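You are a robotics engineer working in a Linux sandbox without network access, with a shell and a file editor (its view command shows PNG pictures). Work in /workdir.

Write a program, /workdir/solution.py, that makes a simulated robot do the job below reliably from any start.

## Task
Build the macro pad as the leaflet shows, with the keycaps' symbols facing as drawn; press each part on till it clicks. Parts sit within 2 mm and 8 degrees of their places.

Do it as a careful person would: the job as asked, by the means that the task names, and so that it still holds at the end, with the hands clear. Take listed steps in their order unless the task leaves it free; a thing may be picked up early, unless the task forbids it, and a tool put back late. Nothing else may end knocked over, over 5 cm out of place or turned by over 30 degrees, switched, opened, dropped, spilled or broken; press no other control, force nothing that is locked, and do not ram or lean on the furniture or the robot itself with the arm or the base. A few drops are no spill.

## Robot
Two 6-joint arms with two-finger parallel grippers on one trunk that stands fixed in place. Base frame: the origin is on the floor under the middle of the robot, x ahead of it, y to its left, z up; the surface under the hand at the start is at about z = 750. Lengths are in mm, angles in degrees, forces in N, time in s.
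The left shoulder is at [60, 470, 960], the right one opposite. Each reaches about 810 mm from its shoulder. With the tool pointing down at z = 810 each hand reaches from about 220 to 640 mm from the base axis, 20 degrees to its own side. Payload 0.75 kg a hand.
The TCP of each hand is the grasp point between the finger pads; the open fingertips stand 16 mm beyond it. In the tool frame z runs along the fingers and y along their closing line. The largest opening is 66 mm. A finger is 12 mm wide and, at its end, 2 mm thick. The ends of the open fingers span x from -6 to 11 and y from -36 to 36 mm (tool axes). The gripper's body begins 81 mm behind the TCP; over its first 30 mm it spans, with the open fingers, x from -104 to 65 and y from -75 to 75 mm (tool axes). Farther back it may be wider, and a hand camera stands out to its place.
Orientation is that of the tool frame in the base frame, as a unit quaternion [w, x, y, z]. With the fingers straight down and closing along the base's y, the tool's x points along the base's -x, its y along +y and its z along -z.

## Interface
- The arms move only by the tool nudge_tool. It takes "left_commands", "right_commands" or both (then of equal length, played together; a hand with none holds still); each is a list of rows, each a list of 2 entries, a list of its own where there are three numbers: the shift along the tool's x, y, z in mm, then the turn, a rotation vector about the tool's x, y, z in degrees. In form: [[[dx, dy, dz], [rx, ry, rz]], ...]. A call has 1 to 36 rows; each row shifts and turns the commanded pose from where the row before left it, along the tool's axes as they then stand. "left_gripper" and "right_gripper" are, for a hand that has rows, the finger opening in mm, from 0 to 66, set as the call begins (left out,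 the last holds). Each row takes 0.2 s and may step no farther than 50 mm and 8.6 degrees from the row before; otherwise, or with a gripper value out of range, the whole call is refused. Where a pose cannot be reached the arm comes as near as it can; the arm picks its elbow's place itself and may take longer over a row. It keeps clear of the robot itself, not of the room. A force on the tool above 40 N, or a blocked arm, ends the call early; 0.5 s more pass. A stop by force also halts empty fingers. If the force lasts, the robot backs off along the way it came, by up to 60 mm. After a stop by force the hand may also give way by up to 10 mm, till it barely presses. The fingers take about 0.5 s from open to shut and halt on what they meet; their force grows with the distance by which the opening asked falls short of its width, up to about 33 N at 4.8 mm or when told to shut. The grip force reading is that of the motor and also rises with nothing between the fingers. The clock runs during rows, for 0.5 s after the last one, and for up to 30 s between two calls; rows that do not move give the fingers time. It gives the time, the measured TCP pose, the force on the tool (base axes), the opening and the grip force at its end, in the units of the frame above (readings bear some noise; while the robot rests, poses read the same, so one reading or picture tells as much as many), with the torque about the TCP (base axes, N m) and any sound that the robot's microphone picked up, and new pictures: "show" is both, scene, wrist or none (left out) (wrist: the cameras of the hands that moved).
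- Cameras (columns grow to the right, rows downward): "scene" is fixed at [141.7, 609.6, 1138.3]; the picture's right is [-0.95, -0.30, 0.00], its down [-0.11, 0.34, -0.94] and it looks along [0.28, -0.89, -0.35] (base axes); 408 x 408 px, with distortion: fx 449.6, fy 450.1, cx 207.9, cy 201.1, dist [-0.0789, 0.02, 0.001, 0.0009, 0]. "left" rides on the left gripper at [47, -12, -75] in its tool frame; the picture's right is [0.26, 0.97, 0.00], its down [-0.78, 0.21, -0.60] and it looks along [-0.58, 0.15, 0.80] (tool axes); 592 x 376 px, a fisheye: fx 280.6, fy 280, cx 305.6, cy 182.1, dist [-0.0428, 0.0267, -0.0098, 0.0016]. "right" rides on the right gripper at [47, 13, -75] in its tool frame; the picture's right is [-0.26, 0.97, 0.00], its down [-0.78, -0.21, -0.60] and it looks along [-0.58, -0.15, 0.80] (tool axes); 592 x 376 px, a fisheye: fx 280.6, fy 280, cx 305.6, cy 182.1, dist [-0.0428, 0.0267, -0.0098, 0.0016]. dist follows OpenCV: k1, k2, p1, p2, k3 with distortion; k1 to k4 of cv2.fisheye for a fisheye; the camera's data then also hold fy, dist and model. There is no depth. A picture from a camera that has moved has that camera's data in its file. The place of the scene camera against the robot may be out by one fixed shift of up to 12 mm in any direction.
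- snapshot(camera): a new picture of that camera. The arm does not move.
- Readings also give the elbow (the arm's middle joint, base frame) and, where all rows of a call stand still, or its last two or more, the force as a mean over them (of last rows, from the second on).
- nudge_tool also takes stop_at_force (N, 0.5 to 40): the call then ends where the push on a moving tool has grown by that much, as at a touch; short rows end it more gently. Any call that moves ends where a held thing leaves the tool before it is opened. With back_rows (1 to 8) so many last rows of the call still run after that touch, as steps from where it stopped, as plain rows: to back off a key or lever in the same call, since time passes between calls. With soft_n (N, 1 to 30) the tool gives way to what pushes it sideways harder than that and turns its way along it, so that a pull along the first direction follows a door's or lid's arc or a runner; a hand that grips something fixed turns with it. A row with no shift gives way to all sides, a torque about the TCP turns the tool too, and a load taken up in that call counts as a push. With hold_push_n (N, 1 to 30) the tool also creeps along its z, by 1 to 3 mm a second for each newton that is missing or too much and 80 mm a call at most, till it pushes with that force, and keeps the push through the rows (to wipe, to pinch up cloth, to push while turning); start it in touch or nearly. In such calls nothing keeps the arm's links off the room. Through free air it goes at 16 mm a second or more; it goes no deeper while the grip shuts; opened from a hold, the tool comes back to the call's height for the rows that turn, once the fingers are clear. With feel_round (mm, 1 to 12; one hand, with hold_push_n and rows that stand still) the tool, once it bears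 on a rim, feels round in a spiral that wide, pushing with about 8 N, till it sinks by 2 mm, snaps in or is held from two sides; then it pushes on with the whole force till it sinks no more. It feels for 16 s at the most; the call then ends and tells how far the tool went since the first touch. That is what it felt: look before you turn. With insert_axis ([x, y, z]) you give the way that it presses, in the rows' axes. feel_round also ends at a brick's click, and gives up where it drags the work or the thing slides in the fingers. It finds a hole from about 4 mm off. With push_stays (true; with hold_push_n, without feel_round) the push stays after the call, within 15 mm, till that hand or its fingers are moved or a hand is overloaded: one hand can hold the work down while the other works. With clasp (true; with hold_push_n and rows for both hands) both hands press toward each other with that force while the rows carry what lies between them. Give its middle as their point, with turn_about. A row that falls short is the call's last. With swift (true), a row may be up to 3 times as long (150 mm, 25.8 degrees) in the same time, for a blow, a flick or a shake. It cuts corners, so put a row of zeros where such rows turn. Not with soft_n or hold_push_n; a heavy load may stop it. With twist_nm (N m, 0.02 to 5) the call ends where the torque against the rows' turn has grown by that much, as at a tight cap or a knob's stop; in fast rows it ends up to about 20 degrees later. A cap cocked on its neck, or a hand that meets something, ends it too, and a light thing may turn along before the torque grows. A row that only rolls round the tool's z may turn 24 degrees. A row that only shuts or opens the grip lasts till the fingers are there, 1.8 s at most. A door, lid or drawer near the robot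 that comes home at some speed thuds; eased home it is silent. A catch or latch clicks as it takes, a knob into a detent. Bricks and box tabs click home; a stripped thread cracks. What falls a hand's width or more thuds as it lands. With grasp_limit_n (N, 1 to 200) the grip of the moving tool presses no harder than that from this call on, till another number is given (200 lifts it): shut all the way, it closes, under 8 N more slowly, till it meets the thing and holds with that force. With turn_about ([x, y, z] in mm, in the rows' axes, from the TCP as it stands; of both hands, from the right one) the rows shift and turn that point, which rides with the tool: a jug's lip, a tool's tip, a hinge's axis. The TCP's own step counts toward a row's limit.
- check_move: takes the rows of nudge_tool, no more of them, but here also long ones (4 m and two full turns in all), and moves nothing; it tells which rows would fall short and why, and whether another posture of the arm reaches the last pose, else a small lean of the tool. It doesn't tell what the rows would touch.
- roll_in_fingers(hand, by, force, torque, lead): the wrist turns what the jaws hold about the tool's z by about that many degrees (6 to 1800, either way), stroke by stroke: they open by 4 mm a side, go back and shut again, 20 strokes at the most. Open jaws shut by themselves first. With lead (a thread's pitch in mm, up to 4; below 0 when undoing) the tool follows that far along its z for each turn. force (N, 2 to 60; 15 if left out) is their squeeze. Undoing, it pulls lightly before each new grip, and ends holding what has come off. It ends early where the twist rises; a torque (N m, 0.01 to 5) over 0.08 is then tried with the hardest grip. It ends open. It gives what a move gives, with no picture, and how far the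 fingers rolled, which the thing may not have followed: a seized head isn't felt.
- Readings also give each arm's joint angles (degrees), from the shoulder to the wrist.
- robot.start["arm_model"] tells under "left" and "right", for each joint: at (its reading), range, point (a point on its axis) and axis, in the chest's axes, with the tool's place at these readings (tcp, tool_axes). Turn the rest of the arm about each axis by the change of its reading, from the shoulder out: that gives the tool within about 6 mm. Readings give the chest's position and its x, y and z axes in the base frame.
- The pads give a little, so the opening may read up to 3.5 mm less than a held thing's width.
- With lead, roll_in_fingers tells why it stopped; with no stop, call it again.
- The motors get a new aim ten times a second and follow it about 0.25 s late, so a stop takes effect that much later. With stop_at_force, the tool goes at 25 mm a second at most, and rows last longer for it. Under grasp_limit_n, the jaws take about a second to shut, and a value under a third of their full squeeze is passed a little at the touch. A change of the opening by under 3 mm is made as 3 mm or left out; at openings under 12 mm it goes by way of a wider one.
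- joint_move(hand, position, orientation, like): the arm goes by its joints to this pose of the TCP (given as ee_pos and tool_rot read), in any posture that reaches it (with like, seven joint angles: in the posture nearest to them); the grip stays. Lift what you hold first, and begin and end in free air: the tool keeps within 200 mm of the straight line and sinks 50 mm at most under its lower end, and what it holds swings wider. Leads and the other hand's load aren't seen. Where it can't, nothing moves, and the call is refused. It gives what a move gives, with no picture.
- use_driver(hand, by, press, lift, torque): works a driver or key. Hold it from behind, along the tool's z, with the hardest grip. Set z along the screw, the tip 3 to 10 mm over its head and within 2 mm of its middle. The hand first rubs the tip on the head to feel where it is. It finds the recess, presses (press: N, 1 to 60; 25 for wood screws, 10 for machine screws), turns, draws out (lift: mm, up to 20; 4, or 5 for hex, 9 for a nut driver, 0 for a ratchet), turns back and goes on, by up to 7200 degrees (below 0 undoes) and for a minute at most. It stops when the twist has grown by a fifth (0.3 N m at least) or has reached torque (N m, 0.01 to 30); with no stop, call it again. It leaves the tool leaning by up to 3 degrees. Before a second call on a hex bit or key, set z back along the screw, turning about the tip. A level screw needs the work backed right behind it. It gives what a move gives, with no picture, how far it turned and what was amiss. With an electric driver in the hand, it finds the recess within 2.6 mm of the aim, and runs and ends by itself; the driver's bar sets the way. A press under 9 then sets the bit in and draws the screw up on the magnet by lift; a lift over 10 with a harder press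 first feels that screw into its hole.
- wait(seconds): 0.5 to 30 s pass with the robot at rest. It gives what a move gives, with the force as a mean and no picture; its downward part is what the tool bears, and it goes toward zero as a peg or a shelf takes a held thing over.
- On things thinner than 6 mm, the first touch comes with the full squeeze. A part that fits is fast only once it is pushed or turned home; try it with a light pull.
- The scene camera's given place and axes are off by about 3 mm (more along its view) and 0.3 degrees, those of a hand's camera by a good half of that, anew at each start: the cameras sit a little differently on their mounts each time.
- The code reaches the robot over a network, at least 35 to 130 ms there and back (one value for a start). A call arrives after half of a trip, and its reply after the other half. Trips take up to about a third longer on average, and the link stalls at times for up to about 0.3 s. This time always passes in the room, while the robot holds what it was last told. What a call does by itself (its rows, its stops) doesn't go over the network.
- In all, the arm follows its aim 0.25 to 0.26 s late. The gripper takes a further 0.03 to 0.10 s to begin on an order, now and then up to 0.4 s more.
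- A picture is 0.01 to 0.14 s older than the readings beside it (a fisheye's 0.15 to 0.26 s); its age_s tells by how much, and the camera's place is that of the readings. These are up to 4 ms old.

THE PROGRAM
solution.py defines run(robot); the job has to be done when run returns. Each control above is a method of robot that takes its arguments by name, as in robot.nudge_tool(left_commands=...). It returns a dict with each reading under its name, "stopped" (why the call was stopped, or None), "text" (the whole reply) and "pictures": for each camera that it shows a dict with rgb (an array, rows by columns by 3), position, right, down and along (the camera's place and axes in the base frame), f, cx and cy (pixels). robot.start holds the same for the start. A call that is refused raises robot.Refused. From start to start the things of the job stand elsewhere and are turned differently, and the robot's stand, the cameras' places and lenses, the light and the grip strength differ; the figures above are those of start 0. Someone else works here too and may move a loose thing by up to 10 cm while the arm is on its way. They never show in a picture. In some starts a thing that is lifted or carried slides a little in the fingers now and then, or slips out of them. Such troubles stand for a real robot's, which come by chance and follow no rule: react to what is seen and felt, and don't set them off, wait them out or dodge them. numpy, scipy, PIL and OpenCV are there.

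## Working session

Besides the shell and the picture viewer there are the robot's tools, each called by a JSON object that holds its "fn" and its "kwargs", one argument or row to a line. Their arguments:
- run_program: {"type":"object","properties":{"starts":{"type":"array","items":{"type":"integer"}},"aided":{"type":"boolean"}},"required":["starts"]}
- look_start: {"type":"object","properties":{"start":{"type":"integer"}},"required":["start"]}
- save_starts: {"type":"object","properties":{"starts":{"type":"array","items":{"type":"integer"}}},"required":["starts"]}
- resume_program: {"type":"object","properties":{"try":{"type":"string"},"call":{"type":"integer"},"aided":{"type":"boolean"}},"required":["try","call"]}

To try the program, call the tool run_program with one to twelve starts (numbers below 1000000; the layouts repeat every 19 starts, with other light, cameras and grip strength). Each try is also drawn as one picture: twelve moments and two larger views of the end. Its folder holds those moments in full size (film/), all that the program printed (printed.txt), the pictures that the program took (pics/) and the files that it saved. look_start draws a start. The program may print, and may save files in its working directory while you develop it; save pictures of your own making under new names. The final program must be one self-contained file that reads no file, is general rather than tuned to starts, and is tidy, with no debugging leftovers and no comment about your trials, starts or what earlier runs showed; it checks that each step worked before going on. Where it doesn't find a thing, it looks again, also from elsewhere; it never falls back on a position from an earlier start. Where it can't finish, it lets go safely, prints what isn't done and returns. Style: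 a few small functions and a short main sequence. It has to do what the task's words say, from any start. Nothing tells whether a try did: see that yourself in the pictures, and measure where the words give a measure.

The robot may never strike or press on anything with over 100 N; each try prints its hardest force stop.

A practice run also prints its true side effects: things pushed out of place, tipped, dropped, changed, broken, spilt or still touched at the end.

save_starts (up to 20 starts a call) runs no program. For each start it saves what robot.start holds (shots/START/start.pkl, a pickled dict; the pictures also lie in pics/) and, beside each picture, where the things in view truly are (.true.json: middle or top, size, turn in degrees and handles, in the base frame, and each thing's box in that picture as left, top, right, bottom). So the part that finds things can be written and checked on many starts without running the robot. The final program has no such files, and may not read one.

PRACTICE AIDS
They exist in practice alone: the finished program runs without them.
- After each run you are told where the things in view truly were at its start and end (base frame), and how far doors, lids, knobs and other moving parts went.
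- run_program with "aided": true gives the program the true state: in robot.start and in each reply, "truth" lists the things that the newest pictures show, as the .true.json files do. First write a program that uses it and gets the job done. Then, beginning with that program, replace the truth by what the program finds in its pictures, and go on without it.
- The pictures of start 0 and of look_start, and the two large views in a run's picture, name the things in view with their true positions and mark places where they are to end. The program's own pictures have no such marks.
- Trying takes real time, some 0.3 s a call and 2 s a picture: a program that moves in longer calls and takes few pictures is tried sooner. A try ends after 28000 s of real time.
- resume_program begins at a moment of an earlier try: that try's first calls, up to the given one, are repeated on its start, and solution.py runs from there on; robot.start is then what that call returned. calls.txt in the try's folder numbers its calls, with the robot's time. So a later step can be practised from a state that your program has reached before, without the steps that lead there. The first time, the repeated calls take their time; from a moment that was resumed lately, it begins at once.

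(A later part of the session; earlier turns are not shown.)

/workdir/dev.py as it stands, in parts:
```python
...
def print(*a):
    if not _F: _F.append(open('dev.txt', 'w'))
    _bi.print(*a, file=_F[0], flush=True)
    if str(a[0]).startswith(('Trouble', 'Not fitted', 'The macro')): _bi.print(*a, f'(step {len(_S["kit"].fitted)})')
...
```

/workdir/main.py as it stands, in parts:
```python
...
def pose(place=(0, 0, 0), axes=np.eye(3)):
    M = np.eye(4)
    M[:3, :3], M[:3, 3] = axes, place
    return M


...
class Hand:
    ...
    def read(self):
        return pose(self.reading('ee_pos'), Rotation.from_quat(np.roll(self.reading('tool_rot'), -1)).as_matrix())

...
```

View /workdir/v/m.png

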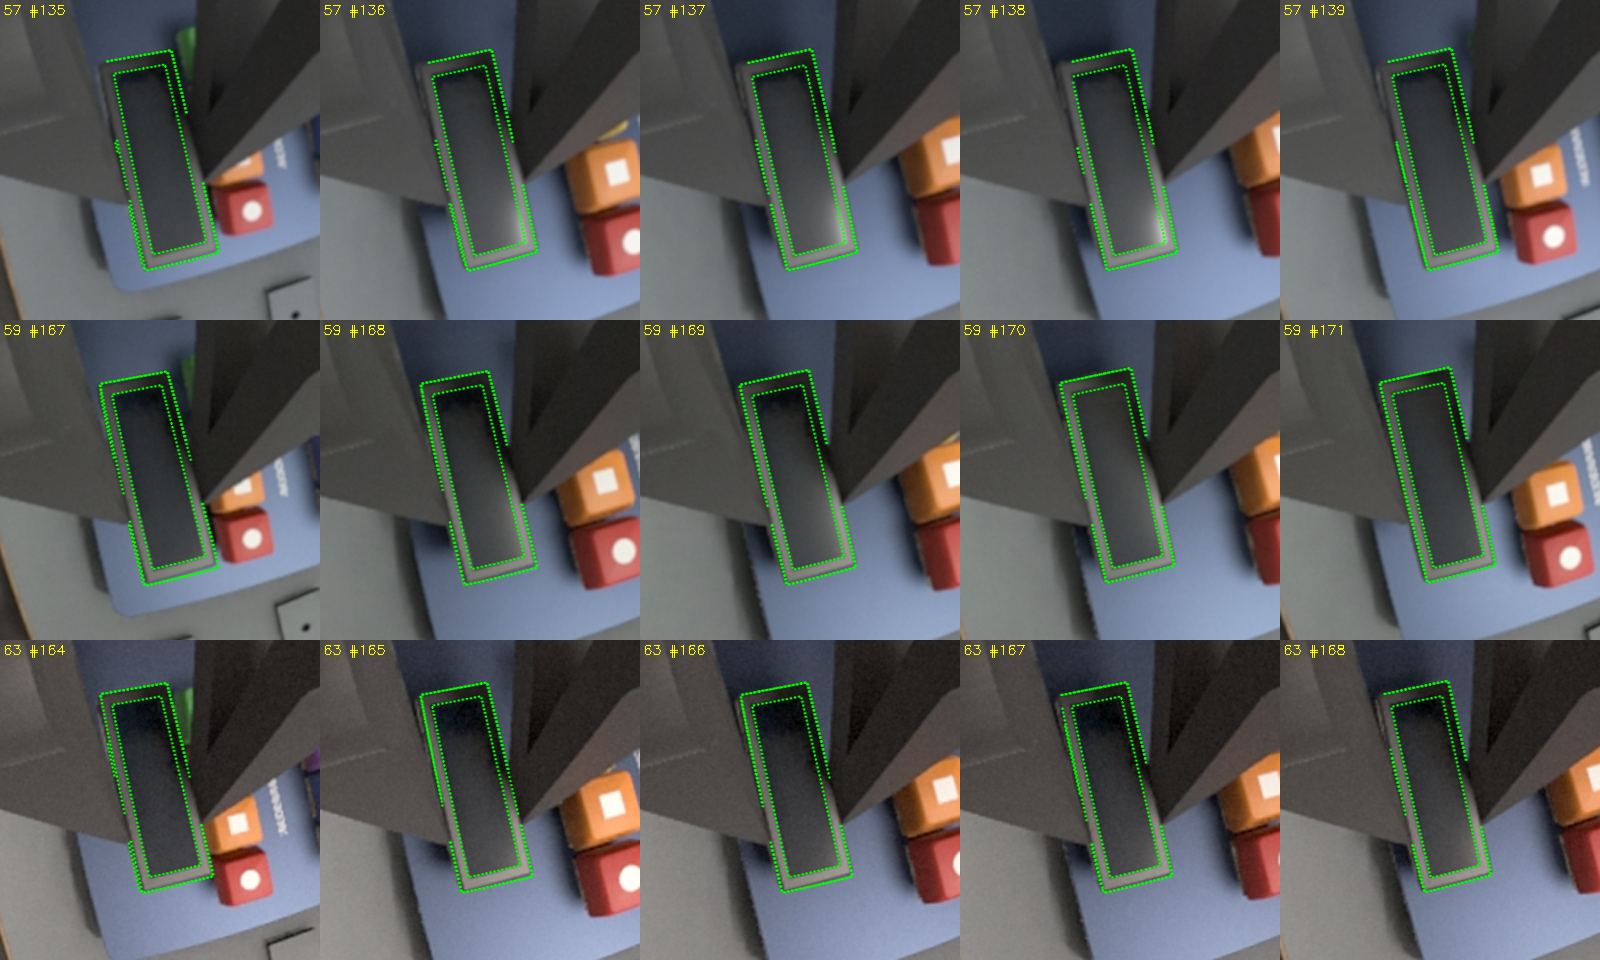

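```bash
cd /workdir && cat > t68.py <<'E'
import re,sys,glob
run,name=sys.argv[1:3]
for f in sorted(glob.glob(f'runs/{run}_*/dev.txt')):
    L=open(f).read().split('\n')
    if len(sys.argv)>3 and f.split('start')[1].split('/')[0] not in sys.argv[3:]: continue
    for i,l in enumerate(L):
        if l.startswith('  PUSH') and ' feel ' in l and name in l and 'False' in l:
            print('--',f[9:16],[x for x in L[:i] if x.startswith('  GRIP')][-1].split()[1])
            j=max(k for k in range(i) if L[k].startswith('     hold'))
            k=i+1
            while not L[k].startswith(('=====','Trouble','Not fit','The macro','SLIDE')): k+=1
            for x in L[j:k+1]:
                if re.match(r'\s*(hold|PUSH|TOP|TEXT|Trouble)',x):
                    x=re.sub(r' (key switch|[a-z]* keycap) \[.*','',x);x=re.sub(r'; the commanded pose.*','',x);x=re.sub(r'\s+',' ',x)
                    x=x.replace('TEXT the left tool went since the first touch','went').replace('TEXT the right tool went since the first touch','went').replace('TEXT stopped in row','stop').replace('clicked ','')
                    if 'push on the tool' in x or 'has grown' in x: continue
                    print(x[:120])
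E
python3 t68.py 038 switch 59 60 62 63 64 69 70
```

```text
-- start59 left
 hold 1.0 [ 0.6 -0.2 7.7 -0.1 -1.2 -0.2] tip [-0.2 -1.2 9.4] open 13.2 tool [-0.9 0.5 0.2]
 went: [-0.9, 3.0, -2.6]
 PUSH c433 switch feel [ 0.9 -0.3 2.7 -1.2 -1.4 -0.3] [-13.2, 12.6, 12.9] 13.2 dt 17.7 False
 hold 1.0 [ 0. -1.1 3. -8.4 0.8 0.4] tip [ 0. -1.1 9.3] open 13.2 tool [-2.2 0.4 0.2]
Trouble: the switch did not click
-- start60 right
 hold 0.98 [ 0.2 0. 7.3 0.3 -1.8 0.1] tip [-0.2 0.6 9.7] open 13.2 tool [-0.4 0.1 -0.1]
 went: [-2.2, -1.0, -1.4]
 PUSH c173 switch feel [ 0.5 2.5 4.6 1.7 -4.4 -2.8] [5.7, -2.6, 6.9] 12.9 dt 17.6 False
 hold 0.85 [ 0.9 3.2 4.8 10. -4. -2.5] tip [-0.2 0.7 9.6] open 12.9 tool [ 1. -3. -3.4]
Trouble: the switch did not click
-- start62 left
 hold 0.96 [ 0.2 0.1 7.1 0.5 -1. 1. ] tip [ 0.1 -0.3 11. ] open 13.3 tool [ 0.1 0.7 -0.1]
 went: [-1.8, 1.7, -1.3]
 PUSH c266 switch feel [ 0.9 -2.2 2.9 -0.5 -1.4 4.1] [-7.6, 10.6, 10.1] 13.0 dt 18.0 False
 hold 0.77 [ 0.5 -2.5 2.8 -8.4 -0.4 3. ] tip [ 0.1 -0.9 10.8] open 13.0 tool [-0.9 0.2 2.9]
Trouble: the switch did not click
-- start63 right
 hold 0.83 [-0.2 0.2 7. -2.9 0.5 0.3] tip [ 0.1 -0.1 10.5] open 13.0 tool [-0.5 -0.3 -0.3]
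 went: [-0.2, -0.2, -0.9]
 PUSH c387 switch feel [ 0.3 1.3 3.8 -1.3 -0.8 0.1] [3.7, 1.3, 11.9] 12.7 dt 17.4 False
 hold 0.87 [ 0.2 0.5 4. -1.5 -2. 0.8] tip [-0. 0.2 10.6] open 12.7 tool [ 1.1 -1.4 -0.7]
 PUSH c390 switch 31 [ 0.6 0.8 3.8 -1. -2.2 0.9] [-1.8, -4.4, 16.8] 12.7 dt 1.2 False
 PUSH c391 switch 20 [ 0.7 1. 3.7 -0.2 -2.5 1. ] [-1.5, -4.0, 22.8] 12.7 dt 1.0 False
 PUSH c392 switch 14 [ 0.9 1.4 3. 0.3 -2.9 0.9] [-1.8, -4.3, 27.4] 12.9 dt 1.1 False
 PUSH c393 switch 10 [ 1.1 1.7 2.3 0.8 -3.6 0.7] [-3.1, -4.8, 32.8] 13.0 dt 1.0 False
 stop 2 (right hand): the force on the tool changed by as much as was asked
 PUSH c394 switch 4 [ 0.6 2.9 2.8 1.4 -4. 0.7] [-0.8, -0.3, 1.6] 12.9 dt 1.2 False
 PUSH c395 switch 35 [ 0.4 4. 3.2 2.2 -4.5 0.8] [0.8, -0.1, 5.4] 12.9 dt 1.0 False
 PUSH c396 switch 32 [ 0.7 4.2 3.1 2.6 -4.7 0.8] [-3.9, -5.3, 16.5] 12.9 dt 1.1 False
 PUSH c397 switch 20 [ 0.9 4.5 3. 3.5 -5. 0.4] [-6.1, -8.8, 24.4] 12.9 dt 1.0 False
 PUSH c398 switch 13 [ 1.3 4.9 3.1 4.4 -5.4 0.3] [-5.0, -8.6, 30.0] 13.0 dt 1.0 False
 PUSH c399 switch 7 [ 1.5 5.1 3.1 5. -5.8 0.1] [-4.5, -6.4, 32.3] 13.0 dt 1.0 False
 stop 2 (right hand): the force on the tool changed by as much as was asked
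 PUSH c400 switch 5 [ 1.2 5.5 3.5 5.7 -6.3 0.1] [-2.3, -3.1, 3.8] 12.9 dt 1.5 False
 PUSH c401 switch 33 [ 1.2 5.9 3.8 6.4 -6.9 0.1] [-3.9, -4.2, 10.2] 12.9 dt 1.0 False
 PUSH c402 switch 27 [ 1.4 6.1 3.8 7.1 -7.2 -0. ] [-4.5, -5.4, 17.3] 13.0 dt 1.0 False
 PUSH c403 switch 20 [ 1.5 6.4 4. 7.8 -7.5 -0.2] [-6.8, -7.4, 24.4] 13.0 dt 1.1 False
 hold 0.87 [ 1.1 3.2 2.8 4.5 -7.9 -1. ] tip [ 0. 0.3 10.4] open 12.9 tool [10.2 -7.1 -1.7]
Trouble: the switch did not click
-- start63 right
 hold 0.88 [ 0.7 0.1 7.7 -3.7 -2. 0.4] tip [-0.2 0.2 10.2] open 13.3 tool [ 1.5 1.2 -0. ]
 went: [0.1, 0.1, -0.5]
 PUSH c423 switch feel [ 1.3 1.2 2.9 -3. -2.1 0.4] [-2.6, -5.7, 13.1] 13.0 dt 17.4 False
 hold 0.89 [ 0.9 0.6 3. -2.8 -3.4 -0.3] tip [-0.2 0.3 10.1] open 13.0 tool [ 2.2 1.1 -0.3]
 PUSH c426 switch 29 [ 1. 0.9 2.9 -2.1 -3.7 -0.2] [-0.5, -3.1, 15.9] 13.0 dt 1.1 False
 PUSH c427 switch 21 [ 1.2 1.1 2.6 -1.6 -4. -0.1] [-1.7, -4.0, 24.2] 13.0 dt 1.1 False
 PUSH c428 switch 13 [ 1.5 1.3 2.2 -1. -4.4 -0.2] [-5.6, -8.8, 31.5] 13.0 dt 1.0 False
 stop 2 (right hand): the force on the tool changed by as much as was asked
 PUSH c429 switch 6 [ 1. 2.4 2.9 -0.1 -4.9 -0.1] [-1.6, -0.5, 1.7] 13.0 dt 1.3 False
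 PUSH c430 switch 35 [ 1.2 3.2 2.9 0.5 -5.2 -0.1] [1.4, 0.2, 5.9] 13.0 dt 1.0 False
 PUSH c431 switch 31 [ 1.4 3.4 2.9 1.1 -5.4 -0.2] [-3.1, -6.3, 17.5] 13.0 dt 1.1 False
 PUSH c432 switch 20 [ 1.5 3.7 2.9 1.9 -5.7 -0.5] [-4.0, -5.8, 23.4] 13.0 dt 1.0 False
 PUSH c433 switch 14 [ 1.7 3.8 2.8 2.6 -6.1 -0.8] [-3.1, -7.2, 29.7] 13.0 dt 1.0 False
 stop 2 (right hand): the force on the tool changed by as much as was asked
 PUSH c434 switch 7 [ 1.5 4.2 3. 3.4 -6.3 -0.9] [-1.7, -3.3, 5.6] 13.0 dt 1.6 False
 PUSH c435 switch 31 [ 1.5 4.4 3.2 3.9 -6.7 -0.7] [-1.9, -3.0, 8.7] 13.0 dt 1.0 False
 PUSH c436 switch 28 [ 1.7 4.7 3.2 4.6 -7. -0.8] [-3.0, -4.4, 16.6] 13.0 dt 1.0 False
 PUSH c437 switch 20 [ 1.9 4.9 3.4 5.3 -7.4 -1.2] [-3.8, -5.9, 21.9] 12.9 dt 1.0 False
 PUSH c438 switch 15 [ 2. 5.2 3.4 6.1 -7.8 -1.4] [-5.7, -6.4, 27.3] 12.9 dt 1.1 False
 PUSH c439 switch 10 [ 2.2 5.5 3.5 6.6 -8.3 -1.6] [-7.0, -8.0, 33.3] 12.9 dt 1.0 False
 hold 0.89 [ 1.4 3.2 2.9 5. -7.4 -2.5] tip [-0.2 0.3 10.1] open 12.9 tool [11.5 -4.1 -1.2]
Trouble: the switch did not click
-- start63 right
 hold 0.89 [ 0.1 -0.3 7.4 -4. -1.4 0.1] tip [-0.3 0.2 9.8] open 13.3 tool [ 2.2 3.7 -0.3]
 went: [0.0, 0.0, -0.5]
 PUSH c499 switch feel [ 1. 0.8 3.1 -2.9 -1.8 -0.5] [2.1, 1.4, 7.8] 13.0 dt 17.4 False
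 hold 0.87 [ 0.8 0.3 3.6 -2.3 -2.5 -0.4] tip [-0.3 0.3 9.6] open 13.0 tool [ 3.2 3.2 -0.9]
 PUSH c502 switch 29 [ 1. 0.6 3.5 -1.7 -2.6 -0.2] [-1.1, -4.8, 16.5] 13.0 dt 1.2 False
 PUSH c503 switch 20 [ 1.2 0.8 3.2 -1. -3.2 -0. ] [-2.0, -4.4, 22.4] 12.9 dt 1.0 False
 PUSH c504 switch 15 [ 1.3 1.2 3. -0.3 -3.5 -0.1] [-2.2, -7.4, 31.6] 12.9 dt 1.0 False
 stop 2 (right hand): the force on the tool changed by as much as was asked
 PUSH c505 switch 5 [ 1.1 1.4 3.2 0.4 -3.8 -0.2] [-2.5, -3.6, 4.8] 12.9 dt 1.3 False
 PUSH c506 switch 32 [ 1.4 1.9 3.3 0.9 -4.3 0.1] [0.1, -2.1, 7.0] 13.0 dt 1.0 False
 PUSH c507 switch 30 [ 1.6 2.2 3.3 1.7 -4.7 0.2] [-2.5, -5.8, 17.9] 13.0 dt 1.0 False
 PUSH c508 switch 19 [ 1.7 2.4 3.3 2.2 -5. 0.1] [-3.4, -6.3, 22.4] 13.0 dt 1.0 False
 PUSH c509 switch 15 [ 1.8 2.7 3.3 2.9 -5.3 0. ] [-4.4, -7.1, 29.0] 13.0 dt 1.1 False
 PUSH c510 switch 8 [ 1.9 2.7 3. 3.7 -5.8 -0.2] [-3.9, -5.8, 35.5] 13.0 dt 1.0 False
 hold 0.89 [ 1.2 1.4 2.8 2. -5. -0.8] tip [-0.3 0.3 9.6] open 13.0 tool [ 9. -0.3 -0.3]
 TOP c528 35 [0.7 1.3 1. ] [0.0, 0.8, 6.8] False
 TOP c529 30 [0.9 2.2 1. ] [1.2, 0.2, 11.2] False
 TOP c530 26 [1.2 2.5 0.9] [-1.3, -3.3, 18.8] False
 TOP c531 18 [1.4 2.7 0.8] [-4.0, -4.8, 25.7] False
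 TOP c532 11 [1.5 2.9 0.8] [-5.8, -7.0, 32.9] False
 stop 2 (right hand): the force on the tool changed by as much as was asked
 TOP c533 4 [1.4 3.2 1.3] [-0.6, -1.4, 3.7] False
 TOP c534 33 [1.2 4. 2. ] [0.8, 1.0, 6.1] False
 TOP c535 31 [1.8 4.6 1.8] [-4.4, -6.1, 17.1] False
 TOP c536 20 [2.2 4.8 1.5] [-4.3, -6.2, 22.3] False
 TOP c537 15 [2.3 4.7 1.4] [-5.4, -5.4, 26.8] False
 TOP c538 10 [2.3 4.3 1.4] [-6.2, -5.4, 33.1] False
 TOP c550 34 [0.7 0.3 2.3] [0.7, 0.5, 8.2] False
 TEXT heard: snap
 TOP c551 29 [ 0.6 -0. 1. ] [-2.6, -3.7, 15.3] True
-- start64 left
 hold 1.0 [ 0.1 -0.1 7.4 -1.6 0.5 -1.1] tip [ 0.2 -1.2 10.7] open 13.3 tool [ 1.5 0.2 -0.5]
 went: [0.0, -0.1, -0.4]
 PUSH c281 switch feel [ 2.8 -1.4 4.4 -2.7 -0.8 -0.8] [5.1, -4.2, 6.6] 12.9 dt 17.6 False
 hold 0.98 [ 2.4 -1. 4.6 -0.1 -0.9 -0.6] tip [ 0.2 -1.3 10.7] open 12.9 tool [ 0.2 -1.1 -0.3]
Trouble: the switch did not click
-- start69 left
 hold 0.98 [ 0.3 -0.3 7. -0.1 0.8 -0.5] tip [ 0.2 -0.9 9.7] open 13.2 tool [ 0.5 -0.1 0.5]
 went: [-1.0, 3.3, -2.7]
 PUSH c163 switch feel [ 0.1 -0.2 2. -1.1 1. -0.8] [5.6, -2.7, 9.0] 13.2 dt 17.8 False
 hold 0.89 [ 0. -1.1 2.2 -9.6 0.4 0. ] tip [ 0.1 -0.9 9.6] open 13.2 tool [-0.6 0.1 0.2]
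Trouble: the switch did not click
-- start70 left
 hold 0.98 [0.7 0.1 6.9 0.8 2.2 1.2] tip [ 0.1 -0.6 11.2] open 13.2 tool [-0.5 -0.9 0.5]
 went: [0.3, 0.1, -1.7]
 PUSH c393 switch feel [ 2.6 -1.8 2.8 -0.5 1.2 0.2] [-9.7, 9.5, 14.8] 13.0 dt 17.4 False
 hold 0.88 [ 2.2 -3.1 3. 1.9 0.9 0.2] tip [ 0.4 1.2 11. ] open 13.0 tool [-1.9 -1.9 -0.4]
Trouble: the switch did not click
-- start70 left
 hold 0.98 [0. 0.2 7.4 0.6 2.2 0.3] tip [ 0.1 -0.2 10.1] open 13.2 tool [0.3 0.4 0.3]
 went: [0.1, 0.4, -0.6]
 PUSH c552 switch feel [ 3.3 -3.7 4.3 -1.6 0.6 -0.2] [2.9, -3.4, 9.6] 13.2 dt 18.3 False
 hold 0.97 [ 3.2 -3. 4.6 -0.8 0.4 -0.3] tip [ 0.2 -0.4 9.8] open 13.2 tool [-1.9 -1.3 -0.2]
Trouble: the switch did not click
```

```bash
cd /workdir && cat > t69.py <<'E'
import re,sys,glob,numpy as np
np.set_printoptions(suppress=True,precision=1,linewidth=200)
def nums(s): return np.array([float(x) for x in re.findall(r'-?\d+\.?\d*',s)])
R={}
for f in sorted(glob.glob(f'runs/{sys.argv[1]}_*/dev.txt')):
    L=open(f).read().split('\n')
    for i,l in enumerate(L):
        if l.startswith('  PUSH') and ' feel ' in l:
            name=l.split(' feel')[0].split()[-1];w=1 if [x for x in L[:i] if x.startswith('  GRIP')][-1].split()[1]=='left' else -1
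            pre=nums([x for x in L[:i] if x.startswith('     hold')][-1].split('[')[1].split(']')[0]);post=nums(l.split('[')[1].split(']')[0])
            lag=nums([x for x in L[:i] if x.startswith('     settle')][-1].split('lag')[1])
            went=[x for x in L[i-4:i] if 'went since' in x]
            if not went: continue
            went=nums(went[0].split(':')[1]);touch=post[:3]-went
            R.setdefault(name,[]).append(np.r_[(touch-pre[:3])[:2]*[1,w],touch[2],lag*[1,w,1],'True' in l,nums(l.split('dt')[1])[0],touch[:2]*[1,w],int(f.split('start')[1].split('/')[0])])
for n,r in R.items():
    r=np.array(r);print(n,len(r),'drift mean',r[:,:3].mean(0),'sd',r[:,:3].std(0),'lag',r[:,3:6].mean(0),r[:,3:6].std(0))
    for k in (0,1):
        A=np.c_[r[:,3:6],np.ones(len(r))];c=np.linalg.lstsq(A,r[:,k],rcond=None)[0];print('   fit',k,c.round(2).tolist(),(r[:,k]-A@c).std().round(2))
    d=np.hypot(*r[:,8:10].T)
    for lo,hi in [(0,.7),(.7,1.4),(1.4,2.1),(2.1,3),(3,99)]:
        s=(d>=lo)&(d<hi);print('   off',lo,hi,s.sum(),'clicked',int(r[s,6].sum()),'dt',r[s,7].mean().round(1) if s.any() else '',end=';')
    print()
r=np.array(R['switch']);print(r[r[:,6]==0])
E
python3 t69.py 038
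```

```text
switch 109 drift mean [ 0.8 -1.1  3.2] sd [0.9 1.  1.6] lag [-0.4  0.2 -1.4] [2.2 2.1 4.8]
   fit 0 [-0.02, 0.02, 0.05, 0.81] 0.89
   fit 1 [0.13, 0.08, -0.08, -1.21] 0.97
   off 0 0.7 19 clicked 19 dt 4.2;   off 0.7 1.4 55 clicked 53 dt 5.5;   off 1.4 2.1 14 clicked 12 dt 7.3;   off 2.1 3 6 clicked 5 dt 8.4;   off 3 99 15 clicked 6 dt 14.5;
keycap 99 drift mean [ 0.4 -1.4  0.9] sd [0.7 0.7 0.9] lag [-0.7  0.6 -3.2] [2.1 2.  4.1]
   fit 0 [0.11, 0.14, 0.06, 0.58] 0.63
   fit 1 [0.02, 0.14, -0.01, -1.48] 0.64
   off 0 0.7 4 clicked 4 dt 5.9;   off 0.7 1.4 42 clicked 40 dt 9.5;   off 1.4 2.1 38 clicked 36 dt 10.3;   off 2.1 3 11 clicked 10 dt 9.1;   off 3 99 4 clicked 2 dt 11.3;
display 16 drift mean [ 0.7 -1.5  4.4] sd [1.  0.8 1.7] lag [ 1.1 -0.6  1.5] [1.9 2.3 5.8]
   fit 0 [-0.15, 0.18, 0.04, 0.96] 0.94
   fit 1 [0.03, -0.07, -0.07, -1.49] 0.69
   off 0 0.7 2 clicked 1 dt 11.8;   off 0.7 1.4 2 clicked 1 dt 13.2;   off 1.4 2.1 4 clicked 4 dt 9.1;   off 2.1 3 6 clicked 2 dt 14.5;   off 3 99 2 clicked 2 dt 9.8;
knob 37 drift mean [ 0.7 -1.8  6.8] sd [1.4 1.6 4.2] lag [-0.8 -0.6 -0.1] [3.6 2.6 5. ]
   fit 0 [0.16, 0.0, -0.05, 0.85] 1.33
   fit 1 [-0.1, 0.44, 0.1, -1.54] 1.35
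   off 0 0.7 2 clicked 1 dt 4.1;   off 0.7 1.4 7 clicked 2 dt 10.2;   off 1.4 2.1 9 clicked 5 dt 9.3;   off 2.1 3 11 clicked 8 dt 8.5;   off 3 99 8 clicked 0 dt 8.5;
[[ 1.2 -3.1  5.3 -0.6  1.5 -1.4  0.  17.7  1.8 -3.3 59. ]
 [ 2.5 -3.5  6.  -2.7  0.4 -2.2  0.  17.6  2.7 -3.5 60. ]
 [ 2.5 -4.   4.2 -1.2  0.8  1.4  0.  18.   2.7 -3.9 62. ]
 [ 0.7 -1.3  4.7  1.8 -1.5 -0.4  0.  17.4  0.5 -1.5 63. ]
 [ 0.5 -1.   3.4  4.2 -3.5  6.   0.  17.4  1.2 -1.1 63. ]
 [ 0.9 -1.1  3.6  4.7 -4.6  6.5  0.  17.4  1.  -0.8 63. ]
 [ 2.7 -1.2  4.8 -0.1  3.  -3.3  0.  17.6  2.8 -1.3 64. ]
 [ 0.8 -3.2  4.7  0.2 -1.2  1.6  0.  17.8  1.1 -3.5 69. ]
 [ 1.6 -2.   4.5  0.3  0.3 -4.2  0.  17.4  2.3 -1.9 70. ]
 [ 3.2 -4.3  4.9 -0.4 -2.3  2.7  0.  18.3  3.2 -4.1 70. ]
 [ 3.2 -3.5  5.6 -0.4 -2.3 -2.3  0.  17.8  3.5 -3.9 72. ]
 [ 2.7 -1.8  4.8 -2.1 -0.1 -0.7  0.  17.5  3.4 -1.8 73. ]
 [ 1.7 -0.7  5.1  0.9  2.3 -7.1  0.  17.4  1.3 -0.5 75. ]
 [ 1.4 -4.1  5.4  0.5 -1.8  3.2  0.  17.7  1.1 -4.7 75. ]]
```

```bash
cd /workdir && python3 t68.py 038 knob 63 72 69 75 62 58 | cut -c1-110; python3 t68.py 038 display 62 | cut -c1-110
```

```text
-- start58 right
 hold 0.69 [ 0.4 0.4 14.7 0.8 -1.3 1.2] tip [0.8 1.6 2.3] open 18.1 tool [-4.6 2.2 0.1]
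 went: [-5.5, -4.5, -12.3]
 stop 3 (right hand): it sank and bears again, or is held from two sides
 PUSH c984 small knob feel [-1.8 -1.4 -2.5 2.7 -2.8 1.1] [-5.0, -4.1, 3.3] 17.6 dt 10.8 False
 hold 0.98 [ 0. 0.7 -2.2 0.3 -1.3 1.7] tip [0.9 0.8 2.4] open 17.6 tool [-2.9 0.8 0.9]
 PUSH c986 small knob 36 [ 0.2 0.9 -2.6 0.8 -1.5 1.6] [3.1, 1.1, 7.7] 17.6 dt 1.3 False
 PUSH c987 small knob 29 [ 0.3 1.1 -2.7 1.1 -2.1 1.7] [-0.7, -1.2, 11.5] 17.6 dt 1.0 False
 PUSH c988 small knob 26 [ 0.3 1.4 -2.8 1.6 -2.4 1.6] [-0.6, -1.7, 14.1] 17.6 dt 1.1 False
 TEXT heard: snap
 PUSH c989 small knob 23 [ 0.1 1.7 -3.2 2. -2.6 1. ] [-2.7, -4.3, 21.1] 17.6 dt 1.0 True
-- start62 right
 hold 1.0 [-0.3 0.3 14.4 -1.5 0.2 0.3] tip [0.7 0.8 5. ] open 29.4 tool [-2.7 1.6 -0. ]
 went: [0.2, -0.4, -5.5]
 stop 3 (right hand): it sank and bears again, or is held from two sides
 PUSH c913 large knob feel [-0.2 0.6 -6.3 1.4 -1.2 1.2] [-2.9, -2.3, 2.3] 28.1 dt 14.9 False
 hold 0.68 [-0.8 -1.1 -4.2 -8.1 3.7 0.5] tip [1.6 2.6 4.3] open 28.1 tool [0.6 0.2 0.9]
Trouble: the large knob did not click
-- start62 right
 hold 0.98 [-0.1 0.5 13.6 3.4 1.2 -2.2] tip [1.6 0.7 0.1] open 27.2 tool [-0. -1.3 -0.2]
 went: [-1.5, 0.1, -10.0]
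 stop 3 (right hand): it sank and bears again, or is held from two sides
 PUSH c972 large knob feel [-1.3 1. -1.4 6.4 0. -2.8] [-1.5, 0.0, 1.8] 26.8 dt 5.9 False
 hold 1.0 [-0.3 1. 0.4 0.7 1.4 -2.8] tip [ 1.8 1.8 -0.4] open 26.8 tool [ 3.2 -2.6 -0.6]
 PUSH c974 large knob 35 [-0.3 1.2 0.3 1.2 0.7 -2.5] [-3.7, -5.6, 8.5] 26.8 dt 1.1 False
 PUSH c975 large knob 28 [-0.5 1.2 0. 1.7 0.3 -2.7] [-3.9, -4.5, 13.0] 26.8 dt 1.0 False
 PUSH c976 large knob 24 [-0.5 1.5 -0.2 2.5 -0. -2.8] [-7.7, -7.1, 21.3] 26.8 dt 0.9 False
 PUSH c977 large knob 16 [-0.7 1.4 -0.3 3.3 -0.6 -3.1] [-7.3, -4.8, 24.4] 26.8 dt 1.0 False
 PUSH c978 large knob 13 [-0.9 1.3 -0.7 3.9 -1.1 -3.3] [-9.3, -8.7, 31.0] 26.8 dt 1.0 False
 PUSH c979 large knob 6 [-1.3 1.4 -0.8 4.5 -1.7 -3.3] [-6.0, -4.9, 32.1] 26.8 dt 1.0 False
 stop 2 (right hand): the force on the tool passed its limit at 40 N (the readings are from after the stop)
 PUSH c980 large knob 5 [-1.8 1.6 -0.7 5.3 -1.6 -3.9] [-0.5, -0.3, 1.3] 26.8 dt 1.2 False
 PUSH c981 large knob 36 [-2. 1.9 -0.7 5.8 -2.1 -3.8] [-4.7, -4.4, 10.4] 26.8 dt 1.0 False
 PUSH c982 large knob 27 [-2. 2.2 -1. 6.5 -2.4 -4. ] [-6.9, -8.0, 18.6] 26.8 dt 1.0 False
 PUSH c983 large knob 18 [-1.8 2.4 -0.9 7.2 -2.9 -4.4] [-7.2, -8.3, 22.5] 26.8 dt 1.0 False
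 PUSH c984 large knob 14 [-2.1 2.6 -1. 8. -3.4 -4.7] [-5.5, -5.2, 25.3] 26.8 dt 1.0 False
 PUSH c985 large knob 12 [-2.4 2.9 -1.6 8.8 -3.7 -4.6] [-5.1, -4.4, 28.3] 26.8 dt 1.0 False
 PUSH c986 large knob 9 [-2.5 3.1 -1.7 9.6 -4.4 -4.9] [-6.9, -5.3, 35.7] 26.8 dt 0.9 False
 hold 0.84 [-0.1 2.3 1.1 12.9 -2.7 -6.3] tip [ 1.9 1.2 -1.2] open 26.8 tool [13.2 -8.7 -3.4]
Trouble: the large knob did not click
-- start63 right
 hold 0.96 [ 0.3 -0.2 13.9 -0.3 -0.6 -1.8] tip [0.4 0.6 3.9] open 29.4 tool [-1.8 -0. 0.1]
 went: [-0.2, 1.4, -12.2]
 stop 3 (right hand): it sank and bears again, or is held from two sides
 PUSH c1093 large knob feel [-0.4 2.3 -4.6 0.9 -0.4 -1.8] [-3.1, -1.5, 2.7] 28.9 dt 3.0 False
 hold 0.98 [-1.4 -0.6 -2.2 -3.9 4. -2. ] tip [1.5 3.3 2. ] open 28.9 tool [-0.8 0.1 0. ]
 PUSH c1095 large knob 35 [-1.3 -0.4 -2.3 -3.5 3.5 -1.7] [-2.0, -3.4, 9.7] 28.9 dt 1.2 False
 PUSH c1096 large knob 27 [-1.1 -0.2 -2.4 -2.8 3.3 -2.1] [-2.0, -5.2, 20.8] 28.9 dt 1.0 False
 PUSH c1097 large knob 16 [-0.9 0. -2.5 -1.9 3.2 -2.4] [-3.3, -6.9, 27.7] 28.9 dt 1.1 False
 stop 2 (right hand): the force on the tool changed by as much as was asked
 PUSH c1098 large knob 9 [-1.2 0.1 -2.1 -1.2 3.1 -3. ] [-3.1, -1.4, 3.2] 28.9 dt 1.3 False
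 PUSH c1099 large knob 34 [-1.1 0.4 -2. -0.7 2.5 -2.6] [-0.6, -5.2, 12.8] 28.9 dt 1.0 False
 PUSH c1100 large knob 24 [-0.9 0.6 -2. 0.1 2.2 -2.8] [-5.0, -6.3, 18.9] 28.9 dt 1.1 False
 PUSH c1101 large knob 18 [-0.8 0.8 -2. 0.9 2. -3.2] [-5.1, -5.4, 27.7] 28.9 dt 1.0 False
 PUSH c1102 large knob 9 [-0.7 1.1 -2.1 1.6 1.6 -3.5] [-5.0, -7.3, 34.9] 28.9 dt 1.0 False
 hold 1.0 [-1.2 0.2 -0.7 1.9 2.6 -3.8] tip [1.5 2.9 0.6] open 28.9 tool [ 4.5 -2.3 -1.7]
 TOP c1132 32 [1.6 0.7 2.3] [2.0, -0.6, 14.2] False
 TEXT heard: snap
 TOP c1133 23 [1.3 0.2 1.4] [-2.3, -3.8, 22.6] True
-- start69 left
 hold 0.9 [-0.3 0.3 14.5 -2.2 -6.3 -2.2] tip [-1.2 -0.5 3.7] open 29.0 tool [ 0.4 -0.3 0.4]
 went: [0.6, -0.9, -10.1]
 stop 3 (left hand): it sank and bears again, or is held from two sides
 PUSH c1006 large knob feel [ 2.2 -2.3 2.8 -3.4 -6.7 -1.8] [-3.4, 3.2, 1.6] 28.4 dt 3.0 False
 hold 0.9 [ 1.8 -0.4 3.9 -2.1 -5.6 -1.8] tip [-0.6 -2.3 3.1] open 28.4 tool [-0.8 -0.6 0.6]
 PUSH c1008 large knob 36 [ 1.8 -0.5 3.4 -2.5 -5.7 -1.9] [3.9, -4.7, 5.7] 28.4 dt 1.1 False
 PUSH c1009 large knob 31 [ 1.9 -0.6 3.2 -2.9 -6. -2. ] [0.5, 1.0, 10.3] 28.4 dt 1.0 False
 PUSH c1010 large knob 27 [ 1.8 -0.8 3.1 -3.5 -6.4 -1.8] [0.9, 1.2, 13.6] 28.4 dt 1.0 False
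 TEXT heard: snap
 PUSH c1011 large knob 23 [ 1.6 -0.7 2.1 -4. -6.7 -1.5] [-0.8, 2.1, 14.7] 28.4 dt 1.0 True
-- start72 right
 hold 0.89 [ 0.1 -0.5 14.2 -0.3 1.6 -0.3] tip [1. 1.7 2.8] open 18.8 tool [-0. 0.5 0.8]
 went: [-3.9, -1.6, -14.8]
 stop 3 (right hand): it sank and bears again, or is held from two sides
 PUSH c1104 small knob feel [ 0.4 1.7 -3.3 2.8 -0.1 0.1] [-1.4, -2.8, 5.1] 17.6 dt 7.5 False
 hold 0.72 [-0.3 1.8 -2.5 5.2 0.1 -0. ] tip [1.9 2.2 1.8] open 17.6 tool [ 3. -0.8 1.7]
 PUSH c1106 small knob 34 [-0.1 2.1 -2.7 5.6 -0.1 0.2] [0.7, -2.1, 8.3] 17.6 dt 1.3 False
 PUSH c1107 small knob 29 [ 0. 2.2 -2.7 6.1 -0.5 0. ] [1.8, 0.9, 8.3] 17.6 dt 0.9 False
 PUSH c1108 small knob 29 [ 0.1 2.4 -2.7 6.4 -0.9 -0.1] [-1.0, -2.5, 14.9] 17.6 dt 1.0 False
 PUSH c1109 small knob 22 [ 0.3 2.5 -2.7 6.9 -1.4 -0.1] [-1.6, -2.3, 18.1] 17.6 dt 1.0 False
 PUSH c1110 small knob 19 [ 0.5 2.6 -2.7 7.5 -1.9 -0.2] [-1.6, -3.0, 20.8] 17.6 dt 0.9 False
 PUSH c1111 small knob 16 [ 0.7 2.8 -2.8 7.9 -2.3 -0.4] [-2.4, -3.8, 26.4] 17.6 dt 1.0 False
 PUSH c1112 small knob 11 [ 0.9 3.1 -2.8 8.6 -2.5 -0.5] [-3.7, -4.4, 31.2] 17.6 dt 1.0 False
 stop 2 (right hand): the force on the tool changed by as much as was asked
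 PUSH c1113 small knob 6 [ 0.8 2.9 -2.3 8.9 -2.6 -0.8] [-6.6, -3.6, 4.2] 17.6 dt 1.4 False
 PUSH c1114 small knob 33 [ 1. 3.2 -2.2 9.6 -3.1 -0.6] [1.7, -0.8, 7.7] 17.6 dt 0.9 False
 PUSH c1115 small knob 29 [ 1.1 3.4 -2.1 10.3 -3.5 -0.9] [1.8, 0.4, 9.7] 17.6 dt 1.0 False
 PUSH c1116 small knob 27 [ 1.3 3.5 -2.2 10.6 -3.7 -0.8] [0.2, -0.9, 13.9] 17.6 dt 1.0 False
 PUSH c1117 small knob 23 [ 1.5 3.7 -2.1 11.2 -4.1 -0.6] [-2.9, -5.5, 17.7] 17.6 dt 1.0 False
 PUSH c1118 small knob 19 [ 1.7 3.8 -2. 11.7 -4.6 -0.9] [-2.3, -3.4, 21.4] 17.6 dt 0.9 False
 PUSH c1119 small knob 16 [ 1.9 4. -2. 12.4 -5. -1. ] [-2.5, -3.1, 25.5] 17.6 dt 1.0 False
 hold 0.91 [-0.1 3. -2.1 10.6 -1.9 -2.7] tip [2.1 1.8 1.4] open 17.6 tool [10.2 -5. -0.3]
Trouble: the small knob did not click
-- start72 right
 hold 0.91 [-0.4 0.5 14.4 -7.2 5.8 -3.6] tip [3.1 3.3 0.9] open 17.6 tool [-1.9 -2.3 -0.2]
 went: [1.1, 3.6, -7.9]
 stop 3 (right hand): it sank and bears again, or is held from two sides
 PUSH c1144 small knob feel [ 0.9 5.7 -0.1 -6.1 4.8 -1. ] [1.7, 1.5, 0.0] 16.8 dt 4.2 False
 hold 0.6 [-0.7 1. -0.2 -3.7 7.1 -0.5] tip [4.4 7.7 1. ] open 16.8 tool [-0.7 -3.1 2.3]
Trouble: the small knob did not click
-- start72 left
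 hold 0.79 [ 0.5 0.6 13.3 -2.1 -2.4 2.6] tip [-1.1 -0.3 1.7] open 29.2 tool [ 0.5 -0.7 0.9]
 went: [0.6, -3.0, -7.3]
 stop 3 (left hand): it sank and bears again, or is held from two sides
 PUSH c1270 large knob feel [ 0.9 -4.6 -2.9 -4.9 -2.5 3.6] [2.6, -1.5, 3.7] 28.8 dt 8.9 False
 hold 0.62 [-0.2 -1.3 -0.4 -1.8 -1.3 3.9] tip [ 0.4 -2.6 -0.3] open 28.8 tool [-2.6 -1.2 2.1]
 PUSH c1272 large knob 34 [-0.1 -1.6 -0.5 -2.3 -1.3 4. ] [3.8, -3.2, 7.5] 28.8 dt 1.2 False
 PUSH c1273 large knob 30 [-0.1 -1.7 -0.6 -2.5 -1.4 4. ] [2.7, -0.2, 10.7] 28.8 dt 1.0 False
 PUSH c1274 large knob 26 [-0.1 -1.9 -0.6 -3.1 -1.6 4. ] [-0.1, 2.6, 14.4] 28.8 dt 1.0 False
 PUSH c1275 large knob 23 [-0.2 -2.1 -0.5 -3.6 -1.9 4.3] [0.0, 1.2, 15.5] 28.8 dt 0.9 False
 PUSH c1276 large knob 22 [-0.6 -2.4 -0.4 -4.2 -2.1 4.2] [-0.9, 3.0, 19.2] 28.8 dt 1.0 False
 PUSH c1277 large knob 18 [-0.6 -2.6 -0.3 -4.8 -2.5 4.4] [-0.1, 1.1, 21.9] 28.8 dt 1.0 False
 PUSH c1278 large knob 15 [-0.6 -2.9 -0.4 -5.3 -2.6 4.7] [-2.0, 5.4, 27.2] 28.8 dt 0.9 False
 PUSH c1279 large knob 10 [-0.6 -3.2 -0.3 -6.2 -2.9 4.8] [0.2, 1.6, 30.5] 28.8 dt 1.0 False
 stop 2 (left hand): the force on the tool changed by as much as was asked
 PUSH c1280 large knob 6 [-0.9 -3.7 -0.3 -6.6 -2.5 5.2] [-4.0, 4.8, 4.1] 28.8 dt 1.5 False
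 PUSH c1281 large knob 33 [-0.9 -3.8 -0.2 -7. -2.8 5.3] [5.3, -3.5, 6.8] 28.8 dt 0.9 False
 PUSH c1282 large knob 30 [-0.9 -4. -0.2 -7.6 -2.9 5.2] [3.2, -0.7, 10.0] 28.8 dt 1.0 False
 PUSH c1283 large knob 27 [-0.9 -4.3 -0.2 -8.1 -3.1 5.4] [0.6, 0.1, 12.2] 28.8 dt 1.0 False
 PUSH c1284 large knob 25 [-1. -4.4 -0.1 -8.6 -3.4 5.5] [0.7, 3.4, 14.8] 28.8 dt 0.9 False
 PUSH c1285 large knob 22 [-0.8 -4.5 0.2 -9.2 -3.5 5.7] [-0.7, 1.9, 19.2] 28.8 dt 1.0 False
 hold 0.82 [-0.4 -1.6 -0.1 -6.7 -2. 6. ] tip [ 0.7 -3. -0.4] open 28.8 tool [-9.6 -3.8 4.1]
 TOP c1298 34 [ 0.7 -0.6 2.7] [1.3, -2.0, 5.6] False
 TOP c1299 31 [ 1.1 -1.5 2. ] [2.3, -2.8, 9.8] False
 TOP c1300 27 [ 1.1 -1.7 2. ] [3.5, -3.2, 13.3] False
 TEXT heard: snap
 TOP c1301 24 [ 1. -2. 1.4] [0.5, 0.5, 15.6] True
-- start75 left
 hold 0.91 [ 0.5 0.5 14. -4. 0.4 1.4] tip [-0.3 -0.4 1.6] open 29.2 tool [-1.8 -1.2 -0.2]
 went: [0.9, -0.7, -2.1]
 PUSH c1183 large knob feel [ 0.9 -1.6 0.9 -4.9 1. -2.1] [-3.1, -6.2, 6.8] 28.8 dt 17.9 False
 hold 0.87 [ 0.2 -1.3 2.1 -6.5 1.6 -1.8] tip [-0. -0.6 0.2] open 28.8 tool [-2.9 -0.7 -3.5]
 PUSH c1186 large knob 29 [ 0.3 -1.6 1.9 -6.9 1.5 -2. ] [1.8, 0.5, 12.4] 28.8 dt 1.1 False
 TEXT heard: snap
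 PUSH c1187 large knob 25 [ 0.1 -1.8 0.1 -7.6 1.3 -1.8] [2.8, -3.1, 13.4] 28.6 dt 1.0 True
-- start62 right
 hold 0.94 [ 0.3 -0.1 8.9 3.2 3.2 -0.3] tip [0.7 0.8 8. ] open 16.2 tool [ 0.5 0.3 -0.5]
 went: [-0.1, 0.4, -0.9]
 stop 3 (right hand): it sank and bears again, or is held from two sides
 PUSH c757 display feel [-0.3 1.2 0. 3.6 3.2 -1.2] [-1.4, -2.0, 1.6] 15.9 dt 12.8 False
 hold 0.93 [-1. 0. 0.3 -0.1 3.8 -1.7] tip [0.9 1.3 7.8] open 15.9 tool [ 1. 0.2 -1.6]
 PUSH c759 display 35 [-1. 0.4 0.1 0.2 3.6 -1.7] [3.8, 0.9, 7.2] 15.9 dt 1.1 False
 PUSH c760 display 30 [-0.8 0.5 0.1 0.5 3.3 -1.9] [1.7, -1.5, 12.5] 15.9 dt 1.0 False
 PUSH c761 display 24 [-0.8 0.6 0. 0.9 3.1 -2.1] [-5.7, -5.6, 16.5] 15.9 dt 1.0 False
 PUSH c762 display 20 [-0.8 0.7 0. 1.5 2.8 -2.2] [-0.1, -2.9, 21.7] 15.9 dt 1.0 False
 PUSH c763 display 15 [-0.9 0.9 0. 1.9 2.2 -2.3] [-0.6, -3.7, 24.6] 15.9 dt 1.0 False
 PUSH c764 display 12 [-0.9 1. 0. 2.4 1.9 -2.5] [-0.7, -4.1, 28.4] 15.9 dt 0.9 False
 PUSH c765 display 9 [-0.7 1.3 -0.1 3. 1.5 -2.5] [-2.2, -5.2, 33.5] 15.9 dt 1.0 False
 hold 0.92 [-1. 0.5 0.7 3.2 2.5 -2. ] tip [0.9 1.4 7.7] open 15.9 tool [ 4.7 -1.7 -2.4]
 TOP c781 32 [0. 1.3 2.4] [0.8, -1.0, 11.1] False
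 TOP c782 26 [0.2 1.6 2.1] [0.1, -1.5, 15.7] False
 TEXT heard: snap
 TOP c783 21 [-0.1 1.2 1. ] [-0.3, -1.4, 18.0] True
```

```bash
cd /workdir && cat > ctx.sh <<'E'
# ctx.sh run start pattern before after
grep -B$4 -A$5 "$3" runs/$1_start$2/dev.txt | sed 's/ key switch \[.*//; s/ [a-z]* keycap \[[0-9]*\.0,.*//; s/; the commanded pose.*//; s/array//g; s/  */ /g' | cut -c1-${6:-170}
E
chmod +x ctx.sh; for s in 57 58 59 69; do echo "### $s"; ./ctx.sh 038 $s "in the way" 4 0; done; echo "### 75"; ./ctx.sh 038 75 "^Trouble: a move" 7 0
```

```text
### 57
 settle 4 [-0.32 0.32 -0.31] lag [-2.7 -2.2 -7.4]
 look#73 c492 t=626 [0.63, 0.53] err [ 0. -0.9 0.8 1.4 -0.7 -1.8] orange keycap [ 445.1 -203.1 754.9] 0.1 tip [0.9 0.3 2.7]
 settle 22 [-0.9 0.84 -0.17] lag [-13.5 7. -8.3]
 look#74 c515 t=645 [0.68, 0.52] err [-0.1 -1.3 0.8 1.5 -1. -2.1] orange keycap [ 445.1 -203.1 754.9] 0.1 tip [ 0.9 -0.2 2.6]
Trouble: something is in the way of the hand
### 58
 look#123 c610 t=984 [0.94, 0.97] err [-0.1 -1.2 1.8 1.6 1.4 -4.6] yellow keycap [ 402.7 -189.6 755.7] -0.9 tip [-2. 3.1 71.2]
 look#124 c612 t=987 [0.82, 0.95] err [ 0.2 -1.7 1.9 1. 1.5 -4.7] yellow keycap [ 402.5 -189.6 755.7] -1.0 tip [ 2.3 3.3 23.6]
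 settle 22 [-0.4 0.32 -0.1 ] lag [-7.5 -1.5 -6.8]
 look#125 c635 t=1007 [0.68, 0.77] err [ 0.6 -2.8 2. 0.8 1.7 -4.7] yellow keycap [ 402.4 -189.6 755.7] -1.3 tip [ 0.9 -0.5 2.6]
Trouble: something is in the way of the hand
### 59
 settle 4 [ 0.17 0.12 -0.44] lag [-2.3 -4.6 -6.6]
 look#84 c513 t=657 [0.68, 0.79] err [ 0.1 -2.9 1. -0.4 -1.3 0.9] yellow keycap [ 378. -205.4 756.8] 0.3 tip [-0.5 -0.3 2.8]
 settle 22 [-0.78 1.05 -0.11] lag [-6. 8.2 -7.7]
 look#85 c536 t=675 [0.65, 0.71] err [-0.5 -3.4 1. -0.4 -1.4 0.7] yellow keycap [ 377.8 -205.4 756.8] 0.2 tip [ 0.3 -0.6 2.6]
Trouble: something is in the way of the hand
--
 settle 13 [-0.33 -0.13 0.04] lag [-5.1 -3.1 -7.1]
 look#106 c618 t=799 [0.67, 0.68] err [ 0.4 -1.3 1.8 1. -3.3 0.2] orange keycap [ 500.5 -155.7 756.5] -0.9 tip [0.9 0.4 2.4]
 settle 22 [-0.42 0.55 -0.23] lag [-10.3 3.3 -8.4]
 look#107 c641 t=817 [0.69, 0.68] err [ 0.5 -1.6 1.7 1.3 -3.6 0.2] orange keycap [ 500.4 -155.6 756.5] -1.0 tip [0.6 0.2 2.7]
Trouble: something is in the way of the hand
### 69
 look#111 c708 t=900 [0.62, 0.82] err [-0.6 -1.9 2.7 0.6 2.5 -2. ] teal keycap [ 495.2 -151.1 755.9] -0.5 tip [-1.3 -2.1 71.2]
 look#112 c710 t=903 [0.85, 0.77] err [-0.9 -1.4 2.9 0. 1.6 -2.6] teal keycap [ 495.3 -151. 755.9] -0.8 tip [ 0.4 1.6 21.9]
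 settle 23 [-0.09 -1.33 0.92] lag [ 7.4 -12.7 -6.7]
 look#113 c734 t=923 [0.77, 0.72] err [-1.9 -1.4 0.6 0.5 2.1 -3. ] teal keycap [ 495.2 -151. 755.9] -1.4 tip [-0.9 2.4 1.5]
Trouble: something is in the way of the hand
### 75
 TEXT stopped in row 3 (right hand): it sank and bears again, or is held from two sides
 PUSH c793 white keycap feel [-0.5 2.5 0.1 -2.7 -0.5 0.6] [-2.6, -3.7, 0.4] 16.3 dt 7.0 clicked True
===== 13 purple keycap [ 333.3 -202.6 762.8] tilt 0 yaw -2 c796 FIT right tilt 30 stretch 314 roll -66 at [ 333. -209. 774.] open 28 cost 31 crowd 0
 look#121 c798 t=944 [0.86, 0.82] err [ 1.6 -2.8 2. 1.3 0.6 -7.1] purple keycap [ 333.2 -202.7 757. ] -1.3 tip [ 0.4 2.7 71.5]
 look#122 c800 t=946 [0.74, 0.84] err [ 1.8 -5.6 2.2 0.6 -0.5 -7.3] purple keycap [ 333.2 -202.7 757. ] -1.2 tip [ 2.7 2.8 23.3]
 settle 10 [ 0.13 0.97 -0.47] lag [-0.3 0. -5.9]
 look#123 c811 t=956 [0.56, 0.52] err [ 1.6 -6.9 2.4 -0. -0.9 -7.3] purple keycap [ 333.2 -202.7 757. ] -1.2 tip [-0.1 -1.5 3.1]
Trouble: a move was stopped (stopped in row 1 (right hand): the force on the tool passed its limit at 40 N (the readings are from after the stop)
```

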